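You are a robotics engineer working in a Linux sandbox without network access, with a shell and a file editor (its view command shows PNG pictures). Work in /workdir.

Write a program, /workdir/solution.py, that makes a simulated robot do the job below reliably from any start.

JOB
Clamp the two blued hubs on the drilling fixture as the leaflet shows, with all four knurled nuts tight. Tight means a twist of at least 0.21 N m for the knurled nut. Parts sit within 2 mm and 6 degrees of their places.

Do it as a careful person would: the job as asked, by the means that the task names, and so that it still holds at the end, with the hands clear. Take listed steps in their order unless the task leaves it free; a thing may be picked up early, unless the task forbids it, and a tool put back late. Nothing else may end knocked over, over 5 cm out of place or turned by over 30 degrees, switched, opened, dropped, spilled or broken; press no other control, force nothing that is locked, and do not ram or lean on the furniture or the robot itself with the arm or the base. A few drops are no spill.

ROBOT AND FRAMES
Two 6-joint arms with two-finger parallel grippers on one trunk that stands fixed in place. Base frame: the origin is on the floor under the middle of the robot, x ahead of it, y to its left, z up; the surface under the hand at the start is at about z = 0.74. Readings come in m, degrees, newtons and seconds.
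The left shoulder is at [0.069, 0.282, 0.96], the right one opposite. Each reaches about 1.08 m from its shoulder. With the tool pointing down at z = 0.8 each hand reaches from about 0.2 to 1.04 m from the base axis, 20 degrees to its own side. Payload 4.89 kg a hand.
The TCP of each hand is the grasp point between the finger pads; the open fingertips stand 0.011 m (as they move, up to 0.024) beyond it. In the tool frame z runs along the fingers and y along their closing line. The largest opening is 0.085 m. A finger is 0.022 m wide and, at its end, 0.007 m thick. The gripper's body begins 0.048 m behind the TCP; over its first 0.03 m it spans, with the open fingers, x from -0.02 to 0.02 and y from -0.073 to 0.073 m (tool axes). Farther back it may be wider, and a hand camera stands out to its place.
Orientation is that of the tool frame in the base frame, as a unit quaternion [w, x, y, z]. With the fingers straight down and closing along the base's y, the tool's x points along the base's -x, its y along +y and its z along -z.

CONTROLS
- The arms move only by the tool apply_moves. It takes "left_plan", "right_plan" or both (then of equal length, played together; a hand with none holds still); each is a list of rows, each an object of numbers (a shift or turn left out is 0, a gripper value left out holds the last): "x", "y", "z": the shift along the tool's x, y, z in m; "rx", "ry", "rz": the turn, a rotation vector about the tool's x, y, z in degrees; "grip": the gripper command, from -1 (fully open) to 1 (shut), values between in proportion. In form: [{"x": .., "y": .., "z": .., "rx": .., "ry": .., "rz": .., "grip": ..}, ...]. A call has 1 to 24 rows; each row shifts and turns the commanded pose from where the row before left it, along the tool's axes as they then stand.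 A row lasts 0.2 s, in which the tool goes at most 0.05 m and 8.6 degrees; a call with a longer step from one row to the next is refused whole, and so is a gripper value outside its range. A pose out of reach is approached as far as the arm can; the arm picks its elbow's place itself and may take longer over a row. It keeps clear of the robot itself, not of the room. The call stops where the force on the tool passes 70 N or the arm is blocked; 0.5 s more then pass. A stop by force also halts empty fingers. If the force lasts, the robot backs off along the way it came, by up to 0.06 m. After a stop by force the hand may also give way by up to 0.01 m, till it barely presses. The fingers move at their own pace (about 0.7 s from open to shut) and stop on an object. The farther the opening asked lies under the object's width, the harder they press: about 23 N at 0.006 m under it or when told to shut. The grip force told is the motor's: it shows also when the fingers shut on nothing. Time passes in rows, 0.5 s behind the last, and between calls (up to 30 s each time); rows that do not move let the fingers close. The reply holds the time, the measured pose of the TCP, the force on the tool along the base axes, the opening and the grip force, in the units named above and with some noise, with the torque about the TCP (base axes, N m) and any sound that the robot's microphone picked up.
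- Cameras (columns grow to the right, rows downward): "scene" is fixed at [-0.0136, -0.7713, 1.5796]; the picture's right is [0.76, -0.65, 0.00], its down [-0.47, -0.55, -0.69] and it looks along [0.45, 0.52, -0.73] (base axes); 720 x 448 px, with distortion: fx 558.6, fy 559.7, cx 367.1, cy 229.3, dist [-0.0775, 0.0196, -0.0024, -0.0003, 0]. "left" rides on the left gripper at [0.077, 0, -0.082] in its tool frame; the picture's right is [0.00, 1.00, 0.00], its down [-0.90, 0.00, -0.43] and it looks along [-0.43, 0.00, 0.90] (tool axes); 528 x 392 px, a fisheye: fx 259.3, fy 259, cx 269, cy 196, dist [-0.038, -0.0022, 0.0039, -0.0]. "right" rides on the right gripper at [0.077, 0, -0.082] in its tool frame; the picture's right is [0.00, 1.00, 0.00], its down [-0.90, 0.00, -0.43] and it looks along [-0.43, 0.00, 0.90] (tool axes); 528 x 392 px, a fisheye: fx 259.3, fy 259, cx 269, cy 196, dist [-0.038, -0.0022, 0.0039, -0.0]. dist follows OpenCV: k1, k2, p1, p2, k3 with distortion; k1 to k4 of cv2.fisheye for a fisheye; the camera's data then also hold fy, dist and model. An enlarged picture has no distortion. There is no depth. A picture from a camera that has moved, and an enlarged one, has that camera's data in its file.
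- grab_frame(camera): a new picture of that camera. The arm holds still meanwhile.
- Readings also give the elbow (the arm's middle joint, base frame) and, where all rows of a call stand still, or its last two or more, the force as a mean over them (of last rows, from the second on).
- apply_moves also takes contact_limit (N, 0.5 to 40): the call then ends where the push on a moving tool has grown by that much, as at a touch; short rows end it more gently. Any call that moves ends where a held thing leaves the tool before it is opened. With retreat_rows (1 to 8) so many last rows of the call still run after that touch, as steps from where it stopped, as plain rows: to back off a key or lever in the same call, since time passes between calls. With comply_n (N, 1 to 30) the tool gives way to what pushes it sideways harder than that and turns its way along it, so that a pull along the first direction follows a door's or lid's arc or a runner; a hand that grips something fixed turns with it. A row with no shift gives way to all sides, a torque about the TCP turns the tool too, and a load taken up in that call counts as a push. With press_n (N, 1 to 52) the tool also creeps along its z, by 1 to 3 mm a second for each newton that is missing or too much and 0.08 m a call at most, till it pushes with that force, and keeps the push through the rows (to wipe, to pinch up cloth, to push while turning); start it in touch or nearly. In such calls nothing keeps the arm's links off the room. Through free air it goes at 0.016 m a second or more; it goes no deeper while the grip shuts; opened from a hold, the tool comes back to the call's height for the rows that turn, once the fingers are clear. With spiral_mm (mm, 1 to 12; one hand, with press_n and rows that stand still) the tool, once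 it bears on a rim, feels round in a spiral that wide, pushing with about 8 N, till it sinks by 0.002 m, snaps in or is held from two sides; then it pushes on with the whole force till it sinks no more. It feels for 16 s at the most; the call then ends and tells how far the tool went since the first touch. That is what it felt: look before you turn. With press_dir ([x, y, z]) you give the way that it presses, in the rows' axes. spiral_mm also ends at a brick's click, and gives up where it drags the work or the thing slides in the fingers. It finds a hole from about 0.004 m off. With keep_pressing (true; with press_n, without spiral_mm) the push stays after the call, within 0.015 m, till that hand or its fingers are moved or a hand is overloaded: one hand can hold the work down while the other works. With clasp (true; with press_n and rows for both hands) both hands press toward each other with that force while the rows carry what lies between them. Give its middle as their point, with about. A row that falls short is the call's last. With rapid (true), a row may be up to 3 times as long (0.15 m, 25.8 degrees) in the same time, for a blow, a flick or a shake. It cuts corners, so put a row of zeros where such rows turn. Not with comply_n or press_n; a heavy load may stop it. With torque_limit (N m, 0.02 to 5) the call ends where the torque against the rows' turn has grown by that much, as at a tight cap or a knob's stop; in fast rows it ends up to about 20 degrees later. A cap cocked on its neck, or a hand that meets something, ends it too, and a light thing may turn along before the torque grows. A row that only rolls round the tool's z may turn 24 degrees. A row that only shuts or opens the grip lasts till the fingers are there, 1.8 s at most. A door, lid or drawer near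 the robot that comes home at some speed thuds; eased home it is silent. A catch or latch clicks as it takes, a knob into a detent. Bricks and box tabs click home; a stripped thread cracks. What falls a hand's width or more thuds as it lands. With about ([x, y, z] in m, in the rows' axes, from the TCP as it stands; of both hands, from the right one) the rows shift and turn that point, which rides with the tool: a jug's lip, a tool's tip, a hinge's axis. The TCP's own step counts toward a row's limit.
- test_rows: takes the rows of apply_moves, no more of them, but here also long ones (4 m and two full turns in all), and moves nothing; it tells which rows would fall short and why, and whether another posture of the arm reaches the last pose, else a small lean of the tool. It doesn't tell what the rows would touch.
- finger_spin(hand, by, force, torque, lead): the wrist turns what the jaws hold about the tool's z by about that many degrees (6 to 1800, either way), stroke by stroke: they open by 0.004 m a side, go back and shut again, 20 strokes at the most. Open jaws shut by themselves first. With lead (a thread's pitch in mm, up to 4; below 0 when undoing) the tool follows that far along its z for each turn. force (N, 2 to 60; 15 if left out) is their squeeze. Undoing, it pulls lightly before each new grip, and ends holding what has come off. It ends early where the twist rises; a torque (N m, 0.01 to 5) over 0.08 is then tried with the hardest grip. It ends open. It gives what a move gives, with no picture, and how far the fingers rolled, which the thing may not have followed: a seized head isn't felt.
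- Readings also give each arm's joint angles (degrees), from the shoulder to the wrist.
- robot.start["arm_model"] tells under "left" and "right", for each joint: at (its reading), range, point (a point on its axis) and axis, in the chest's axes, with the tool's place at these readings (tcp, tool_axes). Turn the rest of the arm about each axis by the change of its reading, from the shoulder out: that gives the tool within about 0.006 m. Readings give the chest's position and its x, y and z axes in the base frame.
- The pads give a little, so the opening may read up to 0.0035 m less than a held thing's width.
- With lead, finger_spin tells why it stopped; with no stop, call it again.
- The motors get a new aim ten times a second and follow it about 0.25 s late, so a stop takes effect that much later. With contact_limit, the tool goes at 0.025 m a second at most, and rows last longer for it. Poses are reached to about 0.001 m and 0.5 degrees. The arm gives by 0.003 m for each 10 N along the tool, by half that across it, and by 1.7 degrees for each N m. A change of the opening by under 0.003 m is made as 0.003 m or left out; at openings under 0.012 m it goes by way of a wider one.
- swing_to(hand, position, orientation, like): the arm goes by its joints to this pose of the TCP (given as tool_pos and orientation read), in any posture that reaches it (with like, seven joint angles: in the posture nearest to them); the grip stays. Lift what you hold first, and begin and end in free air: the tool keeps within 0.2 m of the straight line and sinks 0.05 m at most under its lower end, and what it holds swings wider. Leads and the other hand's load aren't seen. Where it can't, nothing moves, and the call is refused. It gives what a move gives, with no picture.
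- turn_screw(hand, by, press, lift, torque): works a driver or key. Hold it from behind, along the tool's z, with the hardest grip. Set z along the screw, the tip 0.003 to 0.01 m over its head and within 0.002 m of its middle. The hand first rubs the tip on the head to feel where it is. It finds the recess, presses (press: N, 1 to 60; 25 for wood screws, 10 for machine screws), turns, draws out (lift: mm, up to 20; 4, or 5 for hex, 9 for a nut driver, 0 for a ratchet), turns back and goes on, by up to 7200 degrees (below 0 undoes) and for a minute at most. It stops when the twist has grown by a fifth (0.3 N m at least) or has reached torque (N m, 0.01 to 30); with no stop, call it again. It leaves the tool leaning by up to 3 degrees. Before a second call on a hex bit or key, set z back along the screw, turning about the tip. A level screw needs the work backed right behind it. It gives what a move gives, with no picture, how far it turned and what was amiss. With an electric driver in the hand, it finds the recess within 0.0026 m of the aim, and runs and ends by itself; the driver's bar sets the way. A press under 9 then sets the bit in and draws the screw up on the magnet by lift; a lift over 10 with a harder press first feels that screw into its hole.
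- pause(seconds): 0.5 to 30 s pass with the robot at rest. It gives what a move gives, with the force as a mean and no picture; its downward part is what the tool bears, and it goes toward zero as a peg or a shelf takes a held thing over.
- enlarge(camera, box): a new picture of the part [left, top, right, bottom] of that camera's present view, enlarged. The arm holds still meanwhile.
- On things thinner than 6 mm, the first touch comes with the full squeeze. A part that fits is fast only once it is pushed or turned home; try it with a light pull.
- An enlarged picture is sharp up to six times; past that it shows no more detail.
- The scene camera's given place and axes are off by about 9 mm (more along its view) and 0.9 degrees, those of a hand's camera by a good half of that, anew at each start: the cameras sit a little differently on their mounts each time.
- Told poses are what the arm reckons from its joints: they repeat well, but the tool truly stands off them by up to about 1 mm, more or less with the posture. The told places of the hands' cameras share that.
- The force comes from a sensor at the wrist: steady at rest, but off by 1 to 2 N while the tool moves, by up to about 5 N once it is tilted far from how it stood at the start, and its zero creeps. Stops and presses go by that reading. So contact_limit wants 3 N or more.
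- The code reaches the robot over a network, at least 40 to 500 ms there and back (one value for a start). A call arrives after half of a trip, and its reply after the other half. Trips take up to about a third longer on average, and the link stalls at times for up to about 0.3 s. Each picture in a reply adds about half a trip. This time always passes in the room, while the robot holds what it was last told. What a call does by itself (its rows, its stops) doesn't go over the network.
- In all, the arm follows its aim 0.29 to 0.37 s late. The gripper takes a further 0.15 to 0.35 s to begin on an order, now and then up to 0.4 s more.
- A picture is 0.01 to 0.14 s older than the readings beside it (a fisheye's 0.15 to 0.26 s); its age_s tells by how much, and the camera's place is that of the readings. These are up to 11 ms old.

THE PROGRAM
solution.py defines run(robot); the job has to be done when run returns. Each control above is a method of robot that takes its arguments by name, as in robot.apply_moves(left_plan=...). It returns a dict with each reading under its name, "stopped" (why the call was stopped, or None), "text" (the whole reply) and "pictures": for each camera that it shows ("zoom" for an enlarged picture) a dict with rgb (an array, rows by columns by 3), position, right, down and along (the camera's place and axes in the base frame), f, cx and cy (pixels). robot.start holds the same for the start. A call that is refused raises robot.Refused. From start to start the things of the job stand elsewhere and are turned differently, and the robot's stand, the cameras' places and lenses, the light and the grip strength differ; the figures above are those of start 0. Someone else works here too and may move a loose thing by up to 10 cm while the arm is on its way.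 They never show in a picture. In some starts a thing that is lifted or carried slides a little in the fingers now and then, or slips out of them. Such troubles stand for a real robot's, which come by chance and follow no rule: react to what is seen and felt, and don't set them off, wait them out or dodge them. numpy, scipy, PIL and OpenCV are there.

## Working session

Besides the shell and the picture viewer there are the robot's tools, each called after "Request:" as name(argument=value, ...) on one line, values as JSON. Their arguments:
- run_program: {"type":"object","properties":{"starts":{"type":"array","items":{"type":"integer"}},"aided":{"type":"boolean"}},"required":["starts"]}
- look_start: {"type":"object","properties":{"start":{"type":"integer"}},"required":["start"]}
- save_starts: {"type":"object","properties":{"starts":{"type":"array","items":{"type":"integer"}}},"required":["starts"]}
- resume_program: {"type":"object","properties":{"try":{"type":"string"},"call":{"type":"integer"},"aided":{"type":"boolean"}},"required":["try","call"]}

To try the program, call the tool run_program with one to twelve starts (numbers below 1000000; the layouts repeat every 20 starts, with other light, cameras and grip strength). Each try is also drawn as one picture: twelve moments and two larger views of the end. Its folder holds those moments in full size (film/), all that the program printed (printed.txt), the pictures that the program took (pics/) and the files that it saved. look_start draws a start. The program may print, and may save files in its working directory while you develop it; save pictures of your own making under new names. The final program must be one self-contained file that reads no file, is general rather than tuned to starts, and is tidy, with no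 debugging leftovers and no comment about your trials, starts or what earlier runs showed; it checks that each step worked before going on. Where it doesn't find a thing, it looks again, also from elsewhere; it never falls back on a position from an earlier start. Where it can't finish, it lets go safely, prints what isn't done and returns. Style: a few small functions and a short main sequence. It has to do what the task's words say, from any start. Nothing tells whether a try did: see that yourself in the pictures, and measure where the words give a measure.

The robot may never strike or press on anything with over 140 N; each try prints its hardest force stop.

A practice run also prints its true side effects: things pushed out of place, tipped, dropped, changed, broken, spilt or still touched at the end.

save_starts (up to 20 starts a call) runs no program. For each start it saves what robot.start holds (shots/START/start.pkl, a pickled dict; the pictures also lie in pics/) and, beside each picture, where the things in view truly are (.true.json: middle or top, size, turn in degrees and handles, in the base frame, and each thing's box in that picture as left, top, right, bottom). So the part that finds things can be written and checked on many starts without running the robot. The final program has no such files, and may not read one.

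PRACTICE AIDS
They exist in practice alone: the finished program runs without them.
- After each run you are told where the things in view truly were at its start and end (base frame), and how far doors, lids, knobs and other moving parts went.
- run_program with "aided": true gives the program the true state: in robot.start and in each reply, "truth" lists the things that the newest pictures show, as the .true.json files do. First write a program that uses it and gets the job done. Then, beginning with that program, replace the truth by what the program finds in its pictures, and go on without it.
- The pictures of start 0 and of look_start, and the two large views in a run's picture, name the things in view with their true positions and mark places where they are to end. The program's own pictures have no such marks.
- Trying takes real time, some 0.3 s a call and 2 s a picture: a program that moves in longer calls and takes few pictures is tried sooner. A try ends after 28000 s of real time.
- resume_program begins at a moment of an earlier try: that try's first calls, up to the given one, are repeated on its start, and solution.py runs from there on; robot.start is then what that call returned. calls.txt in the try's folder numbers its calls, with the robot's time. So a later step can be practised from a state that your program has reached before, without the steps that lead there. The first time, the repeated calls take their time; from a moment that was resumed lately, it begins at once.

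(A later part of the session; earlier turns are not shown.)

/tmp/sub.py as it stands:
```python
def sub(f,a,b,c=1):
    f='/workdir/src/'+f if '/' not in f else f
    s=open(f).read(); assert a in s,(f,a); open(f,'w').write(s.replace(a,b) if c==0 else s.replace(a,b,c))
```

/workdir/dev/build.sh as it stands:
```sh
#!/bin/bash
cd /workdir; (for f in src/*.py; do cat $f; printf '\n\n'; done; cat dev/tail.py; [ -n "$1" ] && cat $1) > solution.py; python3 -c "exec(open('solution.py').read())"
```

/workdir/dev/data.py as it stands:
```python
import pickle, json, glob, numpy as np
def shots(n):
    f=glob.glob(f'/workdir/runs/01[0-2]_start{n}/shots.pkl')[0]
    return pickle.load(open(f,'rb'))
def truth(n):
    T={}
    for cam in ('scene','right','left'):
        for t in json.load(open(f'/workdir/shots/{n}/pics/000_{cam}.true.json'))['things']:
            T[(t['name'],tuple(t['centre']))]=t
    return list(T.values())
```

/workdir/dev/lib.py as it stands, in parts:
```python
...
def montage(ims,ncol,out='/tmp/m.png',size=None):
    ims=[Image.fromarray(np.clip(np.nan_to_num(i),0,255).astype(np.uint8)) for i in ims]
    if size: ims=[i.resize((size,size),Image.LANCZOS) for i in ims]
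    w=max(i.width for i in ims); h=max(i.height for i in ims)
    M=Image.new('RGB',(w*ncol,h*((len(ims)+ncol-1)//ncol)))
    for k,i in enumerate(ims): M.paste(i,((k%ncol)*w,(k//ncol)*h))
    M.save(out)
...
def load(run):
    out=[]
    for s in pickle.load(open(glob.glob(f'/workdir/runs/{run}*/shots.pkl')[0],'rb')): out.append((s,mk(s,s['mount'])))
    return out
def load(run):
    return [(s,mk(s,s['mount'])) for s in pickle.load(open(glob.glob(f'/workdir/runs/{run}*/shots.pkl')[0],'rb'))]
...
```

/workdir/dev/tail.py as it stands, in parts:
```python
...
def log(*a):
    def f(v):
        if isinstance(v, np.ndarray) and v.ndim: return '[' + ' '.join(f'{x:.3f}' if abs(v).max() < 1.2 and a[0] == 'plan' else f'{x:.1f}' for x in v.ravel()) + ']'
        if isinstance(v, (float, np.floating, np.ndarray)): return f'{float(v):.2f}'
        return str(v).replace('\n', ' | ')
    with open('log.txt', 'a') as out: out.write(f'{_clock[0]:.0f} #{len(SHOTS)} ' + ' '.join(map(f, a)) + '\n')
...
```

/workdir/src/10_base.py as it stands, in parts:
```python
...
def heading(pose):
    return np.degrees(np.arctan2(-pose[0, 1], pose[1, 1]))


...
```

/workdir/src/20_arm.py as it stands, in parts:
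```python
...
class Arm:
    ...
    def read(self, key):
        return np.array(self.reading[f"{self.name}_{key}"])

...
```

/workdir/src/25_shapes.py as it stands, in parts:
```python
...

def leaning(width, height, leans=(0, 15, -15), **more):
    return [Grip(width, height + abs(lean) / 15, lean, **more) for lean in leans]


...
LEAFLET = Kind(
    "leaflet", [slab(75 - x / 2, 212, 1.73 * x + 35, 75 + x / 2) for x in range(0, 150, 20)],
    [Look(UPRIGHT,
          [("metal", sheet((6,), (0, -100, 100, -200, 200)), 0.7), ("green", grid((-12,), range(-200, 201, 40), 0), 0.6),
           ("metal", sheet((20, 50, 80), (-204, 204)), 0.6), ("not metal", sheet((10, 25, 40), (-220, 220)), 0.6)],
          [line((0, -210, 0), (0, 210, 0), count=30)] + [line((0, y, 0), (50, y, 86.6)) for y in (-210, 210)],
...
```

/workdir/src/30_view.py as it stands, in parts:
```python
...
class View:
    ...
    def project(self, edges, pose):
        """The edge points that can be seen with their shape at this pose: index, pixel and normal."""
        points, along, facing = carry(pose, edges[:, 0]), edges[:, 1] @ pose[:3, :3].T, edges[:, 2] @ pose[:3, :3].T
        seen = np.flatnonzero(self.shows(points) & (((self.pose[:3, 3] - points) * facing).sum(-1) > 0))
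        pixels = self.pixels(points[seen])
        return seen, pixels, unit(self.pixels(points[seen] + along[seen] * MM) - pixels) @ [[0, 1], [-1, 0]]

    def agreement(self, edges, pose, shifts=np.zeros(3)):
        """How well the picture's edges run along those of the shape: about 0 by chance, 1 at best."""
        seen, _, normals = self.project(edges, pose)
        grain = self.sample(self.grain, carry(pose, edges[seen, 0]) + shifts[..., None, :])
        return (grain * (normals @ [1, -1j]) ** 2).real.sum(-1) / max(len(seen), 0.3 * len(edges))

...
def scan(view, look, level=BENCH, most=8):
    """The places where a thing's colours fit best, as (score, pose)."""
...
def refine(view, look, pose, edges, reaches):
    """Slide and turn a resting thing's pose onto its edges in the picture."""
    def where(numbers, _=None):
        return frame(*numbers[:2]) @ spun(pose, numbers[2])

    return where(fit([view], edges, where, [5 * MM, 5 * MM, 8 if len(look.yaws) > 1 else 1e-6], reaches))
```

```bash
cd /workdir; python3 - <<'E'
exec(open('/tmp/sub.py').read())
sub('25_shapes.py','leans=(0, 15, -15)','leans=(0, 15, -15, 30, -30)')
E
python3 /tmp/dry.py 18 8 10 4; dev/build.sh
```

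```text
18 | True | 17 | knurled nut r c18 l30 w30 [0.27 0.37]
8 | True | 17 | DETOUR heel post l c12 l-30 w18 [0.99 0.12] | strap r c18 l0 w25 [ 0.93 -0.35] | washer r c19 l-30 w23 [0.83 0.13]
10 | True | 15 | strap r c25 l30 w25 [ 0.29 -0.42] | knurled nut l c18 l30 w30 [0.27 0.38]
4 | True | 17 | nest ring r c15 l15 w58 [0.3  0.29]
```

Request:
run_program(starts=[24,28,30,38])

```text
start 24: the program ran to its end; ended at 1241 s after 662 calls; force stops 0; side effects: none; picture: runs/021_start24/film.png
truly, at the start (base frame, m): nest ring middle [0.301, 0.29, 0.756], turned -58.0 degrees; blued hub middle [0.329, -0.088, 0.776], turned 152.0 degrees; nest ring middle [0.467, 0.362, 0.756], turned -133.0 degrees; blued hub middle [0.453, -0.316, 0.776], turned 178.0 degrees; heel post middle [0.466, 0.272, 0.765], turned 11.0 degrees; strap clamp middle [0.593, -0.368, 0.746], turned -140.0 degrees; thick washer middle [0.542, 0.275, 0.768], turned -90.0 degrees; heel post middle [0.337, 0.012, 0.749], turned -77.0 degrees; strap clamp middle [0.565, -0.478, 0.746], turned 134.0 degrees; thick washer middle [0.542, 0.225, 0.768], turned -90.0 degrees; heel post middle [0.333, 0.101, 0.765], turned -42.0 degrees; strap clamp middle [0.648, -0.04, 0.746], turned -13.0 degrees; thick washer middle [0.542, 0.175, 0.768], turned -90.0 degrees; heel post middle [0.67, 0.203, 0.765], turned 164.0 degrees; strap clamp middle [0.341, -0.515, 0.746], turned -172.0 degrees; thick washer middle [0.542, 0.125, 0.768], turned -90.0 degrees
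truly, at the end (base frame, m): nest ring middle [0.495, -0.035, 0.769], turned -44.0 degrees; blued hub middle [0.495, -0.165, 0.795], turned 152.0 degrees; nest ring middle [0.495, -0.165, 0.769], turned 169.0 degrees; blued hub middle [0.495, -0.035, 0.795], turned -153.0 degrees; heel post middle [0.582, -0.165, 0.779], turned -20.0 degrees; strap clamp middle [0.435, -0.035, 0.802], turned 89.0 degrees; thick washer middle [0.438, -0.165, 0.81], turned -71.0 degrees; heel post middle [0.408, -0.165, 0.779], turned 11.0 degrees; strap clamp middle [0.435, -0.165, 0.802], turned 90.0 degrees; thick washer middle [0.554, -0.035, 0.81], turned -126.0 degrees; heel post middle [0.408, -0.035, 0.779], turned -42.0 degrees; strap clamp middle [0.555, -0.035, 0.802], turned -91.0 degrees; thick washer middle [0.552, -0.165, 0.81], turned -81.0 degrees; heel post middle [0.582, -0.035, 0.779], turned 148.0 degrees; strap clamp middle [0.555, -0.165, 0.802], turned -92.0 degrees; thick washer middle [0.437, -0.035, 0.81], turned -148.0 degrees

start 28: the program ran to its end; ended at 151 s after 82 calls; force stops 0; side effects: none; picture: runs/021_start28/film.png
truly, at the start (base frame, m): nest ring middle [0.676, 0.071, 0.756], turned 75.0 degrees; blued hub middle [0.831, -0.27, 0.776], turned -172.0 degrees; nest ring middle [0.685, 0.174, 0.756], turned -32.0 degrees; blued hub middle [0.637, -0.49, 0.776], turned -164.0 degrees; heel post middle [0.823, 0.416, 0.765], turned 78.0 degrees; strap clamp middle [0.924, -0.355, 0.746], turned 116.0 degrees; thick washer middle [0.803, 0.275, 0.768], turned -80.0 degrees; heel post middle [0.765, 0.343, 0.765], turned -162.0 degrees; strap clamp middle [0.818, -0.435, 0.746], turned 176.0 degrees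; thick washer middle [0.812, 0.226, 0.768], turned -80.0 degrees; heel post middle [0.987, 0.125, 0.765], turned -8.0 degrees; strap clamp middle [0.796, -0.52, 0.746], turned 99.0 degrees; thick washer middle [0.821, 0.177, 0.768], turned -80.0 degrees; heel post middle [0.699, 0.345, 0.765], turned -135.0 degrees; strap clamp middle [0.648, -0.384, 0.746], turned -149.0 degrees; thick washer middle [0.829, 0.128, 0.768], turned -80.0 degrees
truly, at the end (base frame, m): nest ring middle [0.795, -0.035, 0.769], turned 16.0 degrees; blued hub middle [0.831, -0.27, 0.776], turned -172.0 degrees; nest ring middle [0.645, 0.089, 0.756], turned -30.0 degrees; blued hub middle [0.637, -0.49, 0.776], turned -164.0 degrees; heel post middle [0.823, 0.416, 0.765], turned 78.0 degrees; strap clamp middle [0.924, -0.355, 0.746], turned 116.0 degrees; thick washer middle [0.803, 0.275, 0.768], turned -80.0 degrees; heel post middle [0.765, 0.343, 0.765], turned -162.0 degrees; strap clamp middle [0.818, -0.435, 0.746], turned 176.0 degrees; thick washer middle [0.812, 0.226, 0.768], turned -80.0 degrees; heel post middle [0.987, 0.125, 0.765], turned -8.0 degrees; strap clamp middle [0.796, -0.52, 0.746], turned 99.0 degrees; thick washer middle [0.821, 0.177, 0.768], turned -80.0 degrees; heel post middle [0.699, 0.345, 0.765], turned -135.0 degrees; strap clamp middle [0.648, -0.384, 0.746], turned -149.0 degrees; thick washer middle [0.829, 0.128, 0.768], turned -80.0 degrees
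 to its place ({stopped or 'out of reach'})")
<run_path>.Trouble: the right arm did not get to its place (out of reach)

start 30: the program ran to its end; ended at 1169 s after 594 calls; force stops 0; side effects: none; picture: runs/021_start30/film.png
truly, at the start (base frame, m): nest ring middle [0.286, 0.133, 0.756], turned 146.0 degrees; blued hub middle [0.382, -0.237, 0.776], turned 99.0 degrees; nest ring middle [0.357, 0.316, 0.756], turned 27.0 degrees; blued hub middle [0.501, -0.375, 0.776], turned 115.0 degrees; heel post middle [0.331, 0.236, 0.765], turned -152.0 degrees; strap clamp middle [0.291, -0.413, 0.746], turned -11.0 degrees; thick washer middle [0.492, 0.325, 0.768], turned -90.0 degrees; heel post middle [0.26, 0.203, 0.765], turned 30.0 degrees; strap clamp middle [0.488, -0.234, 0.746], turned -117.0 degrees; thick washer middle [0.492, 0.275, 0.768], turned -90.0 degrees; heel post middle [0.449, 0.179, 0.765], turned -172.0 degrees; strap clamp middle [0.628, -0.235, 0.746], turned 171.0 degrees; thick washer middle [0.492, 0.225, 0.768], turned -90.0 degrees; heel post middle [0.28, -0.063, 0.765], turned -115.0 degrees; strap clamp middle [0.425, -0.555, 0.746], turned -168.0 degrees; thick washer middle [0.492, 0.175, 0.768], turned -90.0 degrees
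truly, at the end (base frame, m): nest ring middle [0.445, 0.015, 0.769], turned 116.0 degrees; blued hub middle [0.445, -0.114, 0.795], turned 115.0 degrees; nest ring middle [0.445, -0.114, 0.769], turned 42.0 degrees; blued hub middle [0.445, 0.016, 0.795], turned 161.0 degrees; heel post middle [0.358, 0.015, 0.779], turned 178.0 degrees; thick washer middle [0.503, 0.015, 0.81], turned -123.0 degrees; heel post middle [0.358, -0.115, 0.779], turned 90.0 degrees; strap clamp middle [0.385, 0.015, 0.802], turned 89.0 degrees; thick washer middle [0.387, -0.114, 0.81], turned -72.0 degrees; heel post middle [0.532, 0.015, 0.779], turned 158.0 degrees; strap clamp middle [0.385, -0.115, 0.802], turned 89.0 degrees; thick washer middle [0.387, 0.016, 0.81], turned -99.0 degrees; heel post middle [0.532, -0.115, 0.779], turned -101.0 degrees; strap clamp middle [0.505, -0.115, 0.802], turned -92.0 degrees; thick washer middle [0.503, -0.115, 0.81], turned -126.0 degrees; knurled nut middle [0.503, 0.015, 0.821], turned 23.0 degrees

start 38: the program ran to its end; ended at 1186 s after 644 calls; force stops 0; side effects: none; picture: runs/021_start38/film.png
truly, at the start (base frame, m): nest ring middle [0.359, 0.12, 0.756], turned -9.0 degrees; blued hub middle [0.404, -0.26, 0.776], turned 85.0 degrees; nest ring middle [0.633, 0.256, 0.756], turned -149.0 degrees; blued hub middle [0.579, -0.459, 0.776], turned -117.0 degrees; heel post middle [0.593, 0.13, 0.765], turned 112.0 degrees; strap clamp middle [0.418, -0.381, 0.746], turned 176.0 degrees; thick washer middle [0.477, 0.284, 0.768], turned -91.0 degrees; heel post middle [0.533, 0.07, 0.765], turned -59.0 degrees; strap clamp middle [0.288, -0.157, 0.746], turned -36.0 degrees; thick washer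 middle [0.476, 0.234, 0.768], turned -91.0 degrees; heel post middle [0.375, 0.295, 0.765], turned -177.0 degrees; strap clamp middle [0.405, -0.497, 0.746], turned -132.0 degrees; thick washer middle [0.475, 0.184, 0.768], turned -91.0 degrees; heel post middle [0.287, 0.175, 0.765], turned -50.0 degrees; strap clamp middle [0.518, -0.613, 0.746], turned 129.0 degrees; thick washer middle [0.474, 0.134, 0.768], turned -91.0 degrees
truly, at the end (base frame, m): nest ring middle [0.445, -0.165, 0.769], turned -24.0 degrees; blued hub middle [0.445, -0.165, 0.795], turned 100.0 degrees; nest ring middle [0.445, -0.035, 0.769], turned 107.0 degrees; blued hub middle [0.444, -0.035, 0.795], turned -74.0 degrees; heel post middle [0.358, -0.035, 0.779], turned 127.0 degrees; strap clamp middle [0.505, -0.165, 0.802], turned -90.0 degrees; thick washer middle [0.503, -0.165, 0.811], turned -135.0 degrees; heel post middle [0.532, -0.035, 0.779], turned -29.0 degrees; strap clamp middle [0.385, -0.165, 0.802], turned 90.0 degrees; thick washer middle [0.47, 0.207, 0.76], turned 75.0 degrees; heel post middle [0.358, -0.165, 0.779], turned -67.0 degrees; thick washer middle [0.503, -0.034, 0.811], turned -109.0 degrees; heel post middle [0.532, -0.165, 0.779], turned -92.0 degrees; strap clamp middle [0.386, -0.035, 0.802], turned 90.0 degrees; thick washer middle [0.387, -0.165, 0.811], turned -113.0 degrees; knurled nut middle [0.268, 0.372, 0.748], turned -173.0 degrees
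places)} of the {kind.name}s could not be put in place")
<run_path>.Trouble: 1 of the washers could not be put in place
```

```bash
cd /workdir; cat > dev/sum.sh <<'E'
#!/bin/bash
# brief log: calibration, troubles, spirals, pulls
for d in /workdir/runs/$1*; do echo "== $(basename $d)"; grep -E -B${2:-0} 'calibrated|explored|TROUBLE|around|  at |spiral|pull|Traceback|real|False$|no leaflet|gave up' $d/log.txt | grep -v '^--' | sed -e "s/{'stopped': 'stopped in row 2.*'the .* tool went since the first touch'://" -e "s/, 'pictures': {}}//" | cut -c1-${3:-190}; done
E
chmod +x dev/sum.sh; dev/sum.sh 021
```

```text
== 021_start24
36 #10 calibrated [494.9 -100.3] 0.04 0.02 [3.1 3.2 -2.6] [96.5 91.5 96.9 82.0 96.4 84.9 97.4]
88 #21 calibrated [495.3 -99.0] 0.06 0.26 [1.5 1.0 3.2] [94.4 92.7 94.5 89.8 82.6 93.1 76.3]
103 #25 explored 2 2 4 4 4 4
124 #28 spiral  [0.0002, -0.0002, -0.0092], 'stopped in row 2 (left hand)': 'it sank and bears again, or is held from two sides; the commanded pose is now the measured one' [-0.7 -0.4 -0.4]
173 #36 spiral  [-0.0021, -0.0005, 0.0008], 'stopped in row 2 (left hand)': 'it sank and bears again, or is held from two sides; the commanded pose is now the measured one' [-2.3 -0.8 1.1]
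403 #67 TROUBLE the strap is not where it was
403 #67   at [342.3 -517.3 788.2] 35.60 {'stopped': None, 'time_s': 405.7
413 #68   around ('strap', [346.0, -574.0, 746.0], 0.88)
585 #96 pull -5.00 [13.0 17.0 22.0 21.0 20.0 23.0 24.0 28.0 18.0 31.0 23.0 21.0 18.0 15.0 12.0] 26.80 time_s: 686.2 | left_tool_pos: [0.36, 0.6612, 1.1202] | left_orientation: [0.0, -0.385, 
711 #101 pull 0.00 [13.0 16.0 20.0 19.0 21.0 17.0 17.0 16.0 13.0 7.0 0.0 15.0 25.0 18.0 16.0] 26.10 
711 #101 pull 2.00 [17.0 15.0 13.0 13.0 7.0 4.0 15.0 21.0 19.0 17.0 1.0 10.0 3.0 2.0 17.0] 26.30 
711 #101 pull 2.00 [26.0 20.0 18.0 12.0 11.0 1.0 2.0 20.0 28.0 18.0 20.0 14.0 7.0 3.0 9.0] 23.40 
888 #106 pull 0.00 [8.0 0.0 7.0 13.0 20.0 15.0 17.0 19.0 20.0 21.0 23.0 26.0 19.0 19.0 16.0] 30.30 
888 #106 pull 6.00 [12.0 15.0 15.0 9.0 4.0 4.0 2.0 1.0 13.0 14.0 20.0 14.0 13.0 9.0 6.0] 28.10 
888 #106 pull 1.00 [11.0 3.0 0.0 17.0 24.0 14.0 18.0 15.0 13.0 6.0 1.0 16.0 24.0 19.0 17.0] 29.00 
888 #106 pull 0.00 [16.0 12.0 9.0 6.0 14.0 23.0 22.0 25.0 21.0 15.0 12.0 3.0 18.0 30.0 27.0] 29.60 
1110 #111 pull -2.00 [13.0 21.0 19.0 22.0 22.0 22.0 19.0 19.0 16.0 13.0 11.0 1.0 18.0 23.0 23.0] 27.40 
1110 #111 pull 0.00 [15.0 15.0 14.0 8.0 3.0 12.0 25.0 31.0 26.0 22.0 15.0 12.0 1.0 19.0 27.0] 29.70 
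1234 #112 real 1938.72 cpu 34.25 MB 490.00 (-1, -1) (-1, -1)
== 021_start28
12 #4 no leaflet
40 #11 calibrated [795.1 -99.1] 0.04 0.13 [-1.1 0.0 -8.5] [87.5 83.1 87.5 72.4 85.6 79.6 84.7]
89 #22 calibrated [795.0 -99.7] 0.01 0.10 [-2.4 -2.6 -12.3] [89.3 83.3 87.1 79.8 74.6 85.6 90.8]
103 #26 explored 2 2 4 3 4 4
144 #32 TROUBLE the nest ring is not where it was
144 #32   at [686.5 174.8 802.9] 68.80 {'stopped': None, 'time_s': 146.6
144 #32 ~~~~^^^^^^^ |   File "solution.py", line 1186, in run |     job.install(kind, job.places(kind, x, height)) |     ~~~~~~~~~~~^^^^^^^^^^^^^^^^^^^^^^^^^^^^^^^^^^^ |   File "solution.py"
144 #32 real 241.27 cpu 14.67 MB 454.15 (-1, -1) (-1, -1)
== 021_start30
34 #9 calibrated [444.3 -50.2] -0.02 -0.03 [3.7 -1.4 5.8] [95.5 91.2 96.3 82.4 94.5 81.3 94.8]
87 #20 calibrated [444.8 -49.0] 0.02 0.11 [3.3 4.0 -5.3] [96.4 94.0 95.9 92.8 85.2 97.3 82.8]
102 #24 explored 2 2 4 4 4 4
322 #55 spiral  [0.0009, -0.0012, 0.0002], 'stopped in row 2 (right hand)': 'it sank and bears again, or is held from two sides; the commanded pose is now the measured one' [1.2 -1.1 0.0]
554 #90 TROUBLE the knurled nut is not where it was
554 #90   at [635.9 267.0 792.3] 40.30 {'stopped': None, 'time_s': 556.7
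563 #91   around ('knurled nut', [684.0, 317.0, 748.0], 0.88)
584 #95 pull -5.00 [16.0 20.0 23.0 21.0 26.0 24.0 31.0 32.0 35.0 28.0 24.0 25.0 18.0 3.0 9.0] 29.80 time_s: 679.2 | left_tool_pos: [0.5027, 0.0162, 0.8421] | left_orientation: [-0.001, -0.57
705 #100 pull -5.00 [6.0 13.0 19.0 11.0 20.0 22.0 23.0 27.0 25.0 31.0 20.0 19.0 16.0 13.0 8.0] 25.70 
838 #105 pull -1.00 [4.0 12.0 16.0 17.0 14.0 19.0 17.0 19.0 22.0 21.0 21.0 17.0 13.0 5.0 2.0] 26.10 
838 #105 pull -1.00 [0.0 3.0 21.0 25.0 19.0 22.0 18.0 14.0 5.0 12.0 20.0 15.0 20.0 20.0 15.0] 27.60 
838 #105 pull -2.00 [17.0 12.0 4.0 10.0 26.0 25.0 22.0 20.0 17.0 13.0 4.0 15.0 26.0 26.0 23.0] 26.60 
838 #105 pull -3.00 [17.0 23.0 28.0 32.0 26.0 19.0 20.0 18.0 14.0 8.0 13.0 23.0 26.0 27.0 19.0] 27.60 
1065 #110 pull 1.00 [13.0 14.0 15.0 23.0 18.0 28.0 26.0 22.0 20.0 16.0 11.0 1.0 18.0 29.0 28.0] 30.60 
1162 #111 real 1789.99 cpu 31.84 MB 487.46 (-1, -1) (-1, -1)
== 021_start38
35 #9 calibrated [445.3 -99.4] 0.06 -0.14 [-2.7 4.2 8.1] [94.0 88.4 94.7 79.4 93.4 79.8 93.7]
88 #20 calibrated [444.6 -99.9] 0.00 -0.20 [-2.1 5.6 -0.4] [94.1 91.8 93.6 90.5 80.3 92.0 73.1]
104 #24 explored 2 2 4 4 4 4
268 #46 TROUBLE the right arm did not get to its place (stopped in row 8 (right hand): the held thing left the tool; the commanded pose is now the measured one)
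268 #46   at [420.8 162.1 910.0] 9.60 {'stopped': None, 'time_s': 276.4
293 #47   around ('heel post', [287.0, 176.0, 765.0], 0.86) ('washer', [475.0, 135.0, 768.0], 0.89) ('washer', [476.0, 185.0, 768.0], 0.85) ('washer', [477.0, 235.0, 768.0], 0.89) ('washer',
342 #53 TROUBLE there is no room round the heel post
342 #53   at [586.8 130.5 823.0] 28.50 {'stopped': None, 'time_s': 344.1
351 #54   around ('washer', [475.0, 135.0, 768.0], 0.95) ('washer', [475.0, 185.0, 768.0], 0.93) ('knurled nut', [589.0, 177.0, 748.0], 0.88) ('heel post', [593.0, 130.0, 765.0], 0.94)
380 #58 plan heel post right [0.397 0.243] 40.14 -90 6 [0.245 -0.080] False
436 #65 spiral  [0.0002, -0.0022, -0.0155], 'stopped in row 2 (right hand)': 'it sank and bears again, or is held from two sides; the commanded pose is now the measured one' [0.2 -2.2 -3.9]
475 #69 spiral  [-0.0003, 0.0, -0.0114], 'stopped in row 2 (right hand)': 'it sank and bears again, or is held from two sides; the commanded pose is now the measured one' [-1.0 -0.4 1.6]
583 #84 TROUBLE the left arm did not get to its place (stopped in row 5 (left hand): the held thing left the tool; the commanded pose is now the measured one)
583 #84   at [481.1 172.7 910.3] 13.60 {'stopped': None, 'time_s': 590.9
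597 #85   around ('washer', [475.0, 135.0, 768.0], 0.97) ('washer', [475.0, 185.0, 768.0], 0.93) ('washer', [477.0, 285.0, 768.0], 0.96) ('knurled nut', [589.0, 177.0, 748.0], 0.85)
740 #109 TROUBLE the washer has moved
740 #109   at [469.9 139.2 870.0] 32.90 {'stopped': None, 'time_s': 742.6
749 #110   around ('knurled nut', [589.0, 177.0, 748.0], 0.83) ('washer', [477.0, 283.0, 768.0], 0.53)
755 #111 TROUBLE the washer has moved
755 #111   at [476.8 282.6 869.1] 32.90 {'stopped': None, 'time_s': 757.9
766 #112   around ('washer', [475.0, 141.0, 768.0], 0.55)
772 #113 TROUBLE the washer has moved
772 #113   at [475.6 141.3 868.9] 33.20 {'stopped': None, 'time_s': 775.0
783 #114   around ('knurled nut', [589.0, 177.0, 748.0], 0.83) ('washer', [476.0, 234.0, 768.0], 0.54)
788 #115 TROUBLE the washer has moved
788 #115   at [477.0 234.4 869.4] 32.90 {'stopped': None, 'time_s': 791.1
798 #116   around ('knurled nut', [589.0, 177.0, 748.0], 0.88)
862 #128 TROUBLE the washer has moved
862 #128   at [468.8 139.9 869.2] 33.20 {'stopped': None, 'time_s': 864.5
871 #129   around ('knurled nut', [589.0, 178.0, 748.0], 0.84)
935 #141 TROUBLE the washer has moved
935 #141   at [470.1 138.2 869.6] 32.90 {'stopped': None, 'time_s': 937.8
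944 #142   around ('knurled nut', [589.0, 178.0, 748.0], 0.83) ('washer', [476.0, 235.0, 768.0], 0.53)
949 #143 TROUBLE the washer has moved
949 #143   at [475.7 234.9 869.1] 33.20 {'stopped': None, 'time_s': 951.7
958 #144   around ('knurled nut', [589.0, 177.0, 748.0], 0.88)
1021 #156 TROUBLE the washer has moved
1021 #156   at [469.8 136.0 868.8] 33.20 {'stopped': None, 'time_s': 1023.8
1030 #157   around ('knurled nut', [589.0, 178.0, 748.0], 0.85) ('washer', [477.0, 234.0, 768.0], 0.59)
1036 #158 TROUBLE the washer has moved
1036 #158   at [476.8 234.4 869.1] 32.90 {'stopped': None, 'time_s': 1038.3
1045 #159   around ('knurled nut', [589.0, 177.0, 748.0], 0.87) ('washer', [475.0, 141.0, 768.0], 0.54)
1052 #160 TROUBLE the washer has moved
1052 #160   at [475.3 141.4 869.9] 33.20 {'stopped': None, 'time_s': 1054.5
1062 #161   around ('knurled nut', [589.0, 177.0, 748.0], 0.81)
1127 #173 TROUBLE the washer has moved
1127 #173   at [473.6 283.3 869.4] 33.50 {'stopped': None, 'time_s': 1129.9
1136 #174   around ('washer', [475.0, 141.0, 768.0], 0.55)
1143 #175 TROUBLE the washer has moved
1143 #175   at [474.7 141.5 869.2] 32.90 {'stopped': None, 'time_s': 1145.3
1153 #176   around ('knurled nut', [589.0, 178.0, 748.0], 0.84) ('washer', [476.0, 233.0, 768.0], 0.52)
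1160 #177 TROUBLE the washer has moved
1160 #177   at [476.1 232.7 868.9] 33.50 {'stopped': None, 'time_s': 1162.1
1169 #178   around ('knurled nut', [589.0, 177.0, 748.0], 0.87) ('washer', [477.0, 283.0, 768.0], 0.53)
1176 #179 TROUBLE the washer has moved
1176 #179   at [476.3 282.6 869.1] 32.90 {'stopped': None, 'time_s': 1178.2
1186 #180   around ('washer', [475.0, 140.0, 768.0], 0.54)
1186 #180 Traceback (most recent call last): |   File "solution.py", line 1212, in run |     _run(robot) |     ~~~~^^^^^^^ |   File "solution.py", line 1186, in run |     job.install(kind, j
1186 #180 real 1591.49 cpu 122.70 MB 1984.40 (-1, -1) (-1, -1)
```

```bash
cd /workdir; grep Traceback -A0 runs/021_start28/log.txt | head -1 | cut -c1-100; tail -2 runs/021_start28/log.txt | head -1 | cut -c300-1000; awk '$1>=245 && $1<=490' runs/021_start38/log.txt | cut -c1-150; grep stroke runs/021_start30/log.txt | head -9 | cut -c1-120; grep -m1 pull runs/021_start30/log.txt | cut -c100-1100
```

```text
in recover |     self.look_around(np.r_[arm.pose[:2, 3], BENCH]) |     ~~~~~~~~~~~~~~~~^^^^^^^^^^^^^^^^^^^^^^^^^^^^^^^ |   File "solution.py", line 968, in look_around |     self.use(arm).set_opening(0.085) |     ~~~~~~~~^^^^^ |   File "solution.py", line 885, in use |     arm.other.park() |     ~~~~~~~~~~~~~~^^ |   File "solution.py", line 223, in park |     self.travel(rest, BENCH + 0.33) |     ~~~~~~~~~~~^^^^^^^^^^^^^^^^^^^^ |   File "solution.py", line 200, in travel |     raise Trouble(f"the {self.name} arm did not get to its place ({stopped or 'out of reach'})") | <run_path>.Trouble: the right arm did not get to its place (out of reach) | 
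248 #44 confirm [0.3 0.1] 0.78
248 #44 plan heel post right [0.376 0.295] 8.55 0 0 [0.532 -0.164] True
268 #46 look [-0.1 0.1] [-0.1 0.1] 0.00 0.86
268 #46 take None [0.1 -0.3 -0.0] 17.70 [0.1 -0.4 0.5]
268 #46 TROUBLE the right arm did not get to its place (stopped in row 8 (right hand): the held thing left the tool; the commanded pose is now the mea
268 #46   at [420.8 162.1 910.0] 9.60 {'stopped': None, 'time_s': 276.4, 'pictures': {}}
293 #47   around ('heel post', [287.0, 176.0, 765.0], 0.86) ('washer', [475.0, 135.0, 768.0], 0.89) ('washer', [476.0, 185.0, 768.0], 0.85) ('washer',
293 #47 plan heel post right [0.287 0.176] 8.64 0 0 [0.532 -0.164] True
310 #49 look [-0.1 -0.0] [-0.1 -0.0] -0.00 0.84
310 #49 take None [-0.4 -0.2 -0.6] 18.00 [-0.2 0.1 0.8]
319 #50   fit [0.2 0.4 -0.0 0.0 -0.0] 0.72
319 #50   fit [0.7 0.4 -0.7 -0.9 0.0] 0.72
319 #50   fit [-6.5 0.7 6.7 -13.8 -0.0] 0.51
319 #50 lower [-0.2 0.6] False [0.0 0.2 -0.1] [0.4 -2.1 7.0]
327 #51 confirm [-0.2 0.2] 0.82
327 #51 plan heel post left [0.593 0.130] 20.41 -30 0 [0.358 -0.034] True
342 #53 look [0.7 0.2] [0.7 0.2] 0.00 0.74
342 #53 TROUBLE there is no room round the heel post
342 #53   at [586.8 130.5 823.0] 28.50 {'stopped': None, 'time_s': 344.1, 'pictures': {}}
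351 #54   around ('washer', [475.0, 135.0, 768.0], 0.95) ('washer', [475.0, 185.0, 768.0], 0.93) ('knurled nut', [589.0, 177.0, 748.0], 0.88) ('heel p
351 #54 plan heel post left [0.593 0.130] 24.85 30 0 [0.358 -0.034] True
364 #56 look [-0.1 0.0] [-0.1 0.0] -0.00 0.93
364 #56 take None [0.6 -0.1 0.2] 18.00 [-0.3 -0.5 0.5]
371 #57   fit [0.2 -0.1 -0.0 0.0 0.0] 0.94
371 #57   fit [-1.8 0.0 2.0 -2.6 0.0] 0.89
371 #57   fit [-1.8 0.0 2.0 -2.6 0.0] 0.89
371 #57 lower [0.3 0.4] True [0.2 0.1 -0.3] [0.4 -0.5 0.5]
380 #58 confirm [0.4 -0.2] 0.97
380 #58 plan heel post right [0.397 0.243] 40.14 -90 6 [0.245 -0.080] False
402 #60 look [-0.2 0.1] [-0.2 0.1] 0.05 1.21
402 #60 take None [0.3 -0.3 -0.0] 17.70 [0.4 -0.1 0.2]
412 #61   fit [-1.2 0.3 -0.0 0.0 -0.0] 0.45
412 #61   fit [-3.9 0.2 1.2 -7.2 -0.0] 0.47
412 #61   fit [-3.9 0.2 1.2 -7.4 -0.0] 0.47
412 #61 lower [0.6 0.2] True [0.4 0.5 -0.1] [0.3 0.6 0.7]
420 #62 confirm [-0.2 0.2] 1.52
420 #62 plan heel post right [0.245 -0.080] 19.56 -45 0 [0.358 -0.164] True
427 #64 look [-0.5 -0.1] [-0.5 -0.1] -0.10 1.44
427 #64 take None [-0.6 -0.2 0.0] 17.70 [-0.3 0.0 -0.1]
436 #65   fit [-0.2 -1.0 0.0 -0.0 0.0] 0.57
436 #65   fit [-3.1 0.8 3.3 1.1 0.0] 0.68
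436 #65   fit [-3.0 0.6 3.2 0.8 0.0] 0.65
436 #65 lower [-0.0 -0.2] True [0.1 -0.1 11.6] [1.1 -0.1 0.5]
436 #65 spiral {'stopped': 'stopped in row 2 (right hand): it sank and bears again, or is held from two sides; the commanded pose is now the measured 
457 #66 confirm [-0.1 -0.7] 0.81
457 #66 plan strap right [0.520 -0.611] 2.46 0 -4 [0.387 -0.034] True
466 #68 look [0.2 0.6] [0.2 0.6] -0.07 0.60
466 #68 take None [0.0 0.3 0.6] 24.80 [0.2 0.4 0.2]
475 #69   fit [0.6 -0.2 0.0 -0.0 -0.1] 0.15
475 #69   fit [-2.3 -0.1 4.4 -2.8 -0.5] 0.18
475 #69   fit [2.1 -0.0 0.8 0.7 0.0] 0.60
475 #69 lower [-0.2 -0.4] True [-0.7 -0.5 13.0] [-4.5 1.2 1.0]
475 #69 spiral {'stopped': 'stopped in row 2 (right hand): it sank and bears again, or is held from two sides; the commanded pose is now the measured 
487 #70 confirm [-0.1 0.1] 0.78
487 #70 plan strap right [0.419 -0.378] 7.74 0 -4 [0.503 -0.164] True
584 #95 stroke None 162.31 [-1.0 -3.6 0.1] [7.0 6.0 3.0] 28.50 [-0.2 -0.1 -0.8]
584 #95 stroke None 161.82 [-1.7 -2.5 2.8] [-1.0 7.0 2.0] 28.80 [-0.1 -0.5 -0.8]
584 #95 stroke None 162.21 [-2.2 -3.0 2.3] [4.0 0.0 3.0] 29.10 [0.0 -0.2 -0.9]
584 #95 stroke None 161.91 [-1.1 -2.4 2.4] [-8.0 4.0 2.0] 28.50 [-0.2 -0.4 -0.9]
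584 #95 stroke None 161.98 [-1.6 -2.6 1.9] [-2.0 2.0 3.0] 28.80 [-0.4 -0.3 -0.9]
584 #95 stroke None 161.94 [-1.4 -2.7 -0.2] [-9.0 0.0 3.0] 29.10 [-0.4 -0.5 -0.8]
584 #95 stroke stopped in row 15 (l 115.35 [0.5 0.9 0.1] [-10.0 1.0 -22.0] 28.50 [0.2 -0.0 -1.5]
705 #100 stroke None 162.48 [2.8 -1.7 1.9] [-3.0 9.0 2.0] 28.80 [0.1 -0.0 -1.1]
705 #100 stroke None 161.69 [2.3 -1.6 -0.3] [-1.0 -3.0 1.0] 29.10 [-0.0 -0.2 -1.2]
 time_s: 679.2 | left_tool_pos: [0.5027, 0.0162, 0.8421] | left_orientation: [-0.001, -0.578, 0.816, -0.003] | left_force: [0.0, 0.6, 0.1] | left_mean force: [0.26, 0.34, -0.15] | left_moment: [-0.05, 0.05, 0.04] | left_grip_width: 0.0288 | left_grip_force: 29.8 | left_joint angles: [29.3, 26.2, 0.0, 104.9, 131.3, 89.7, 99.9] | left_elbow: [0.2199, 0.322, 1.3412] | right_tool_pos: [0.3606, -0.6597, 1.1207] | right_orientation: [0.0, 0.382, 0.924, -0.002] | right_force: [-0.3, 0.0, 0.0] | right_mean force: [-0.25, 0.08, -0.12] | right_moment: [-0.02, -0.03, -0.02] | right_grip_width: 0.0353 | right_grip_force: 0.0 | right_joint angles: [-58.9, -18.1, 0.0, 108.3, 90.4, 90.1, -13.9] | right_elbow: [-0.002, -0.303, 1.364] | left joints allow a turn about the tool's z of: [270.0, -70.0] | chest position: [0.0002, -0.0, 0.9601] | chest axes: [[1.0, 0.0, 0.0], [0.0, 1.0, 0.0], [0.0, 0.0, 1.0]]
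```

```bash
cd /workdir; cat > /tmp/k.py <<'E'
exec(open('/workdir/dev/lib.py').read())
S=load('021_start28'); T=load('021_start38')
ims=[S[i][1].rgb for i in (0,1,2,3)]+[T[i][1].rgb for i in (46,64,68,84)]
for i in (1,2,3):
    v=S[i][1]; L=LEAFLET.looks[0]
    for sc,p in scan(v,L,most=2):
        q=refine(v,L,p,L.edges,(12,6,3,1.5)); print(i,sc,p[:2,3],heading(p),v.agreement(L.edges,q),len(v.project(L.edges,q)[0])/len(L.edges))
montage(ims,4,size=420)
E
python3 /tmp/k.py
```

```text
1 0.18854769656868503 [ 0.708 -0.022] -8.0 0.16643389705323608 0.7222222222222222
```

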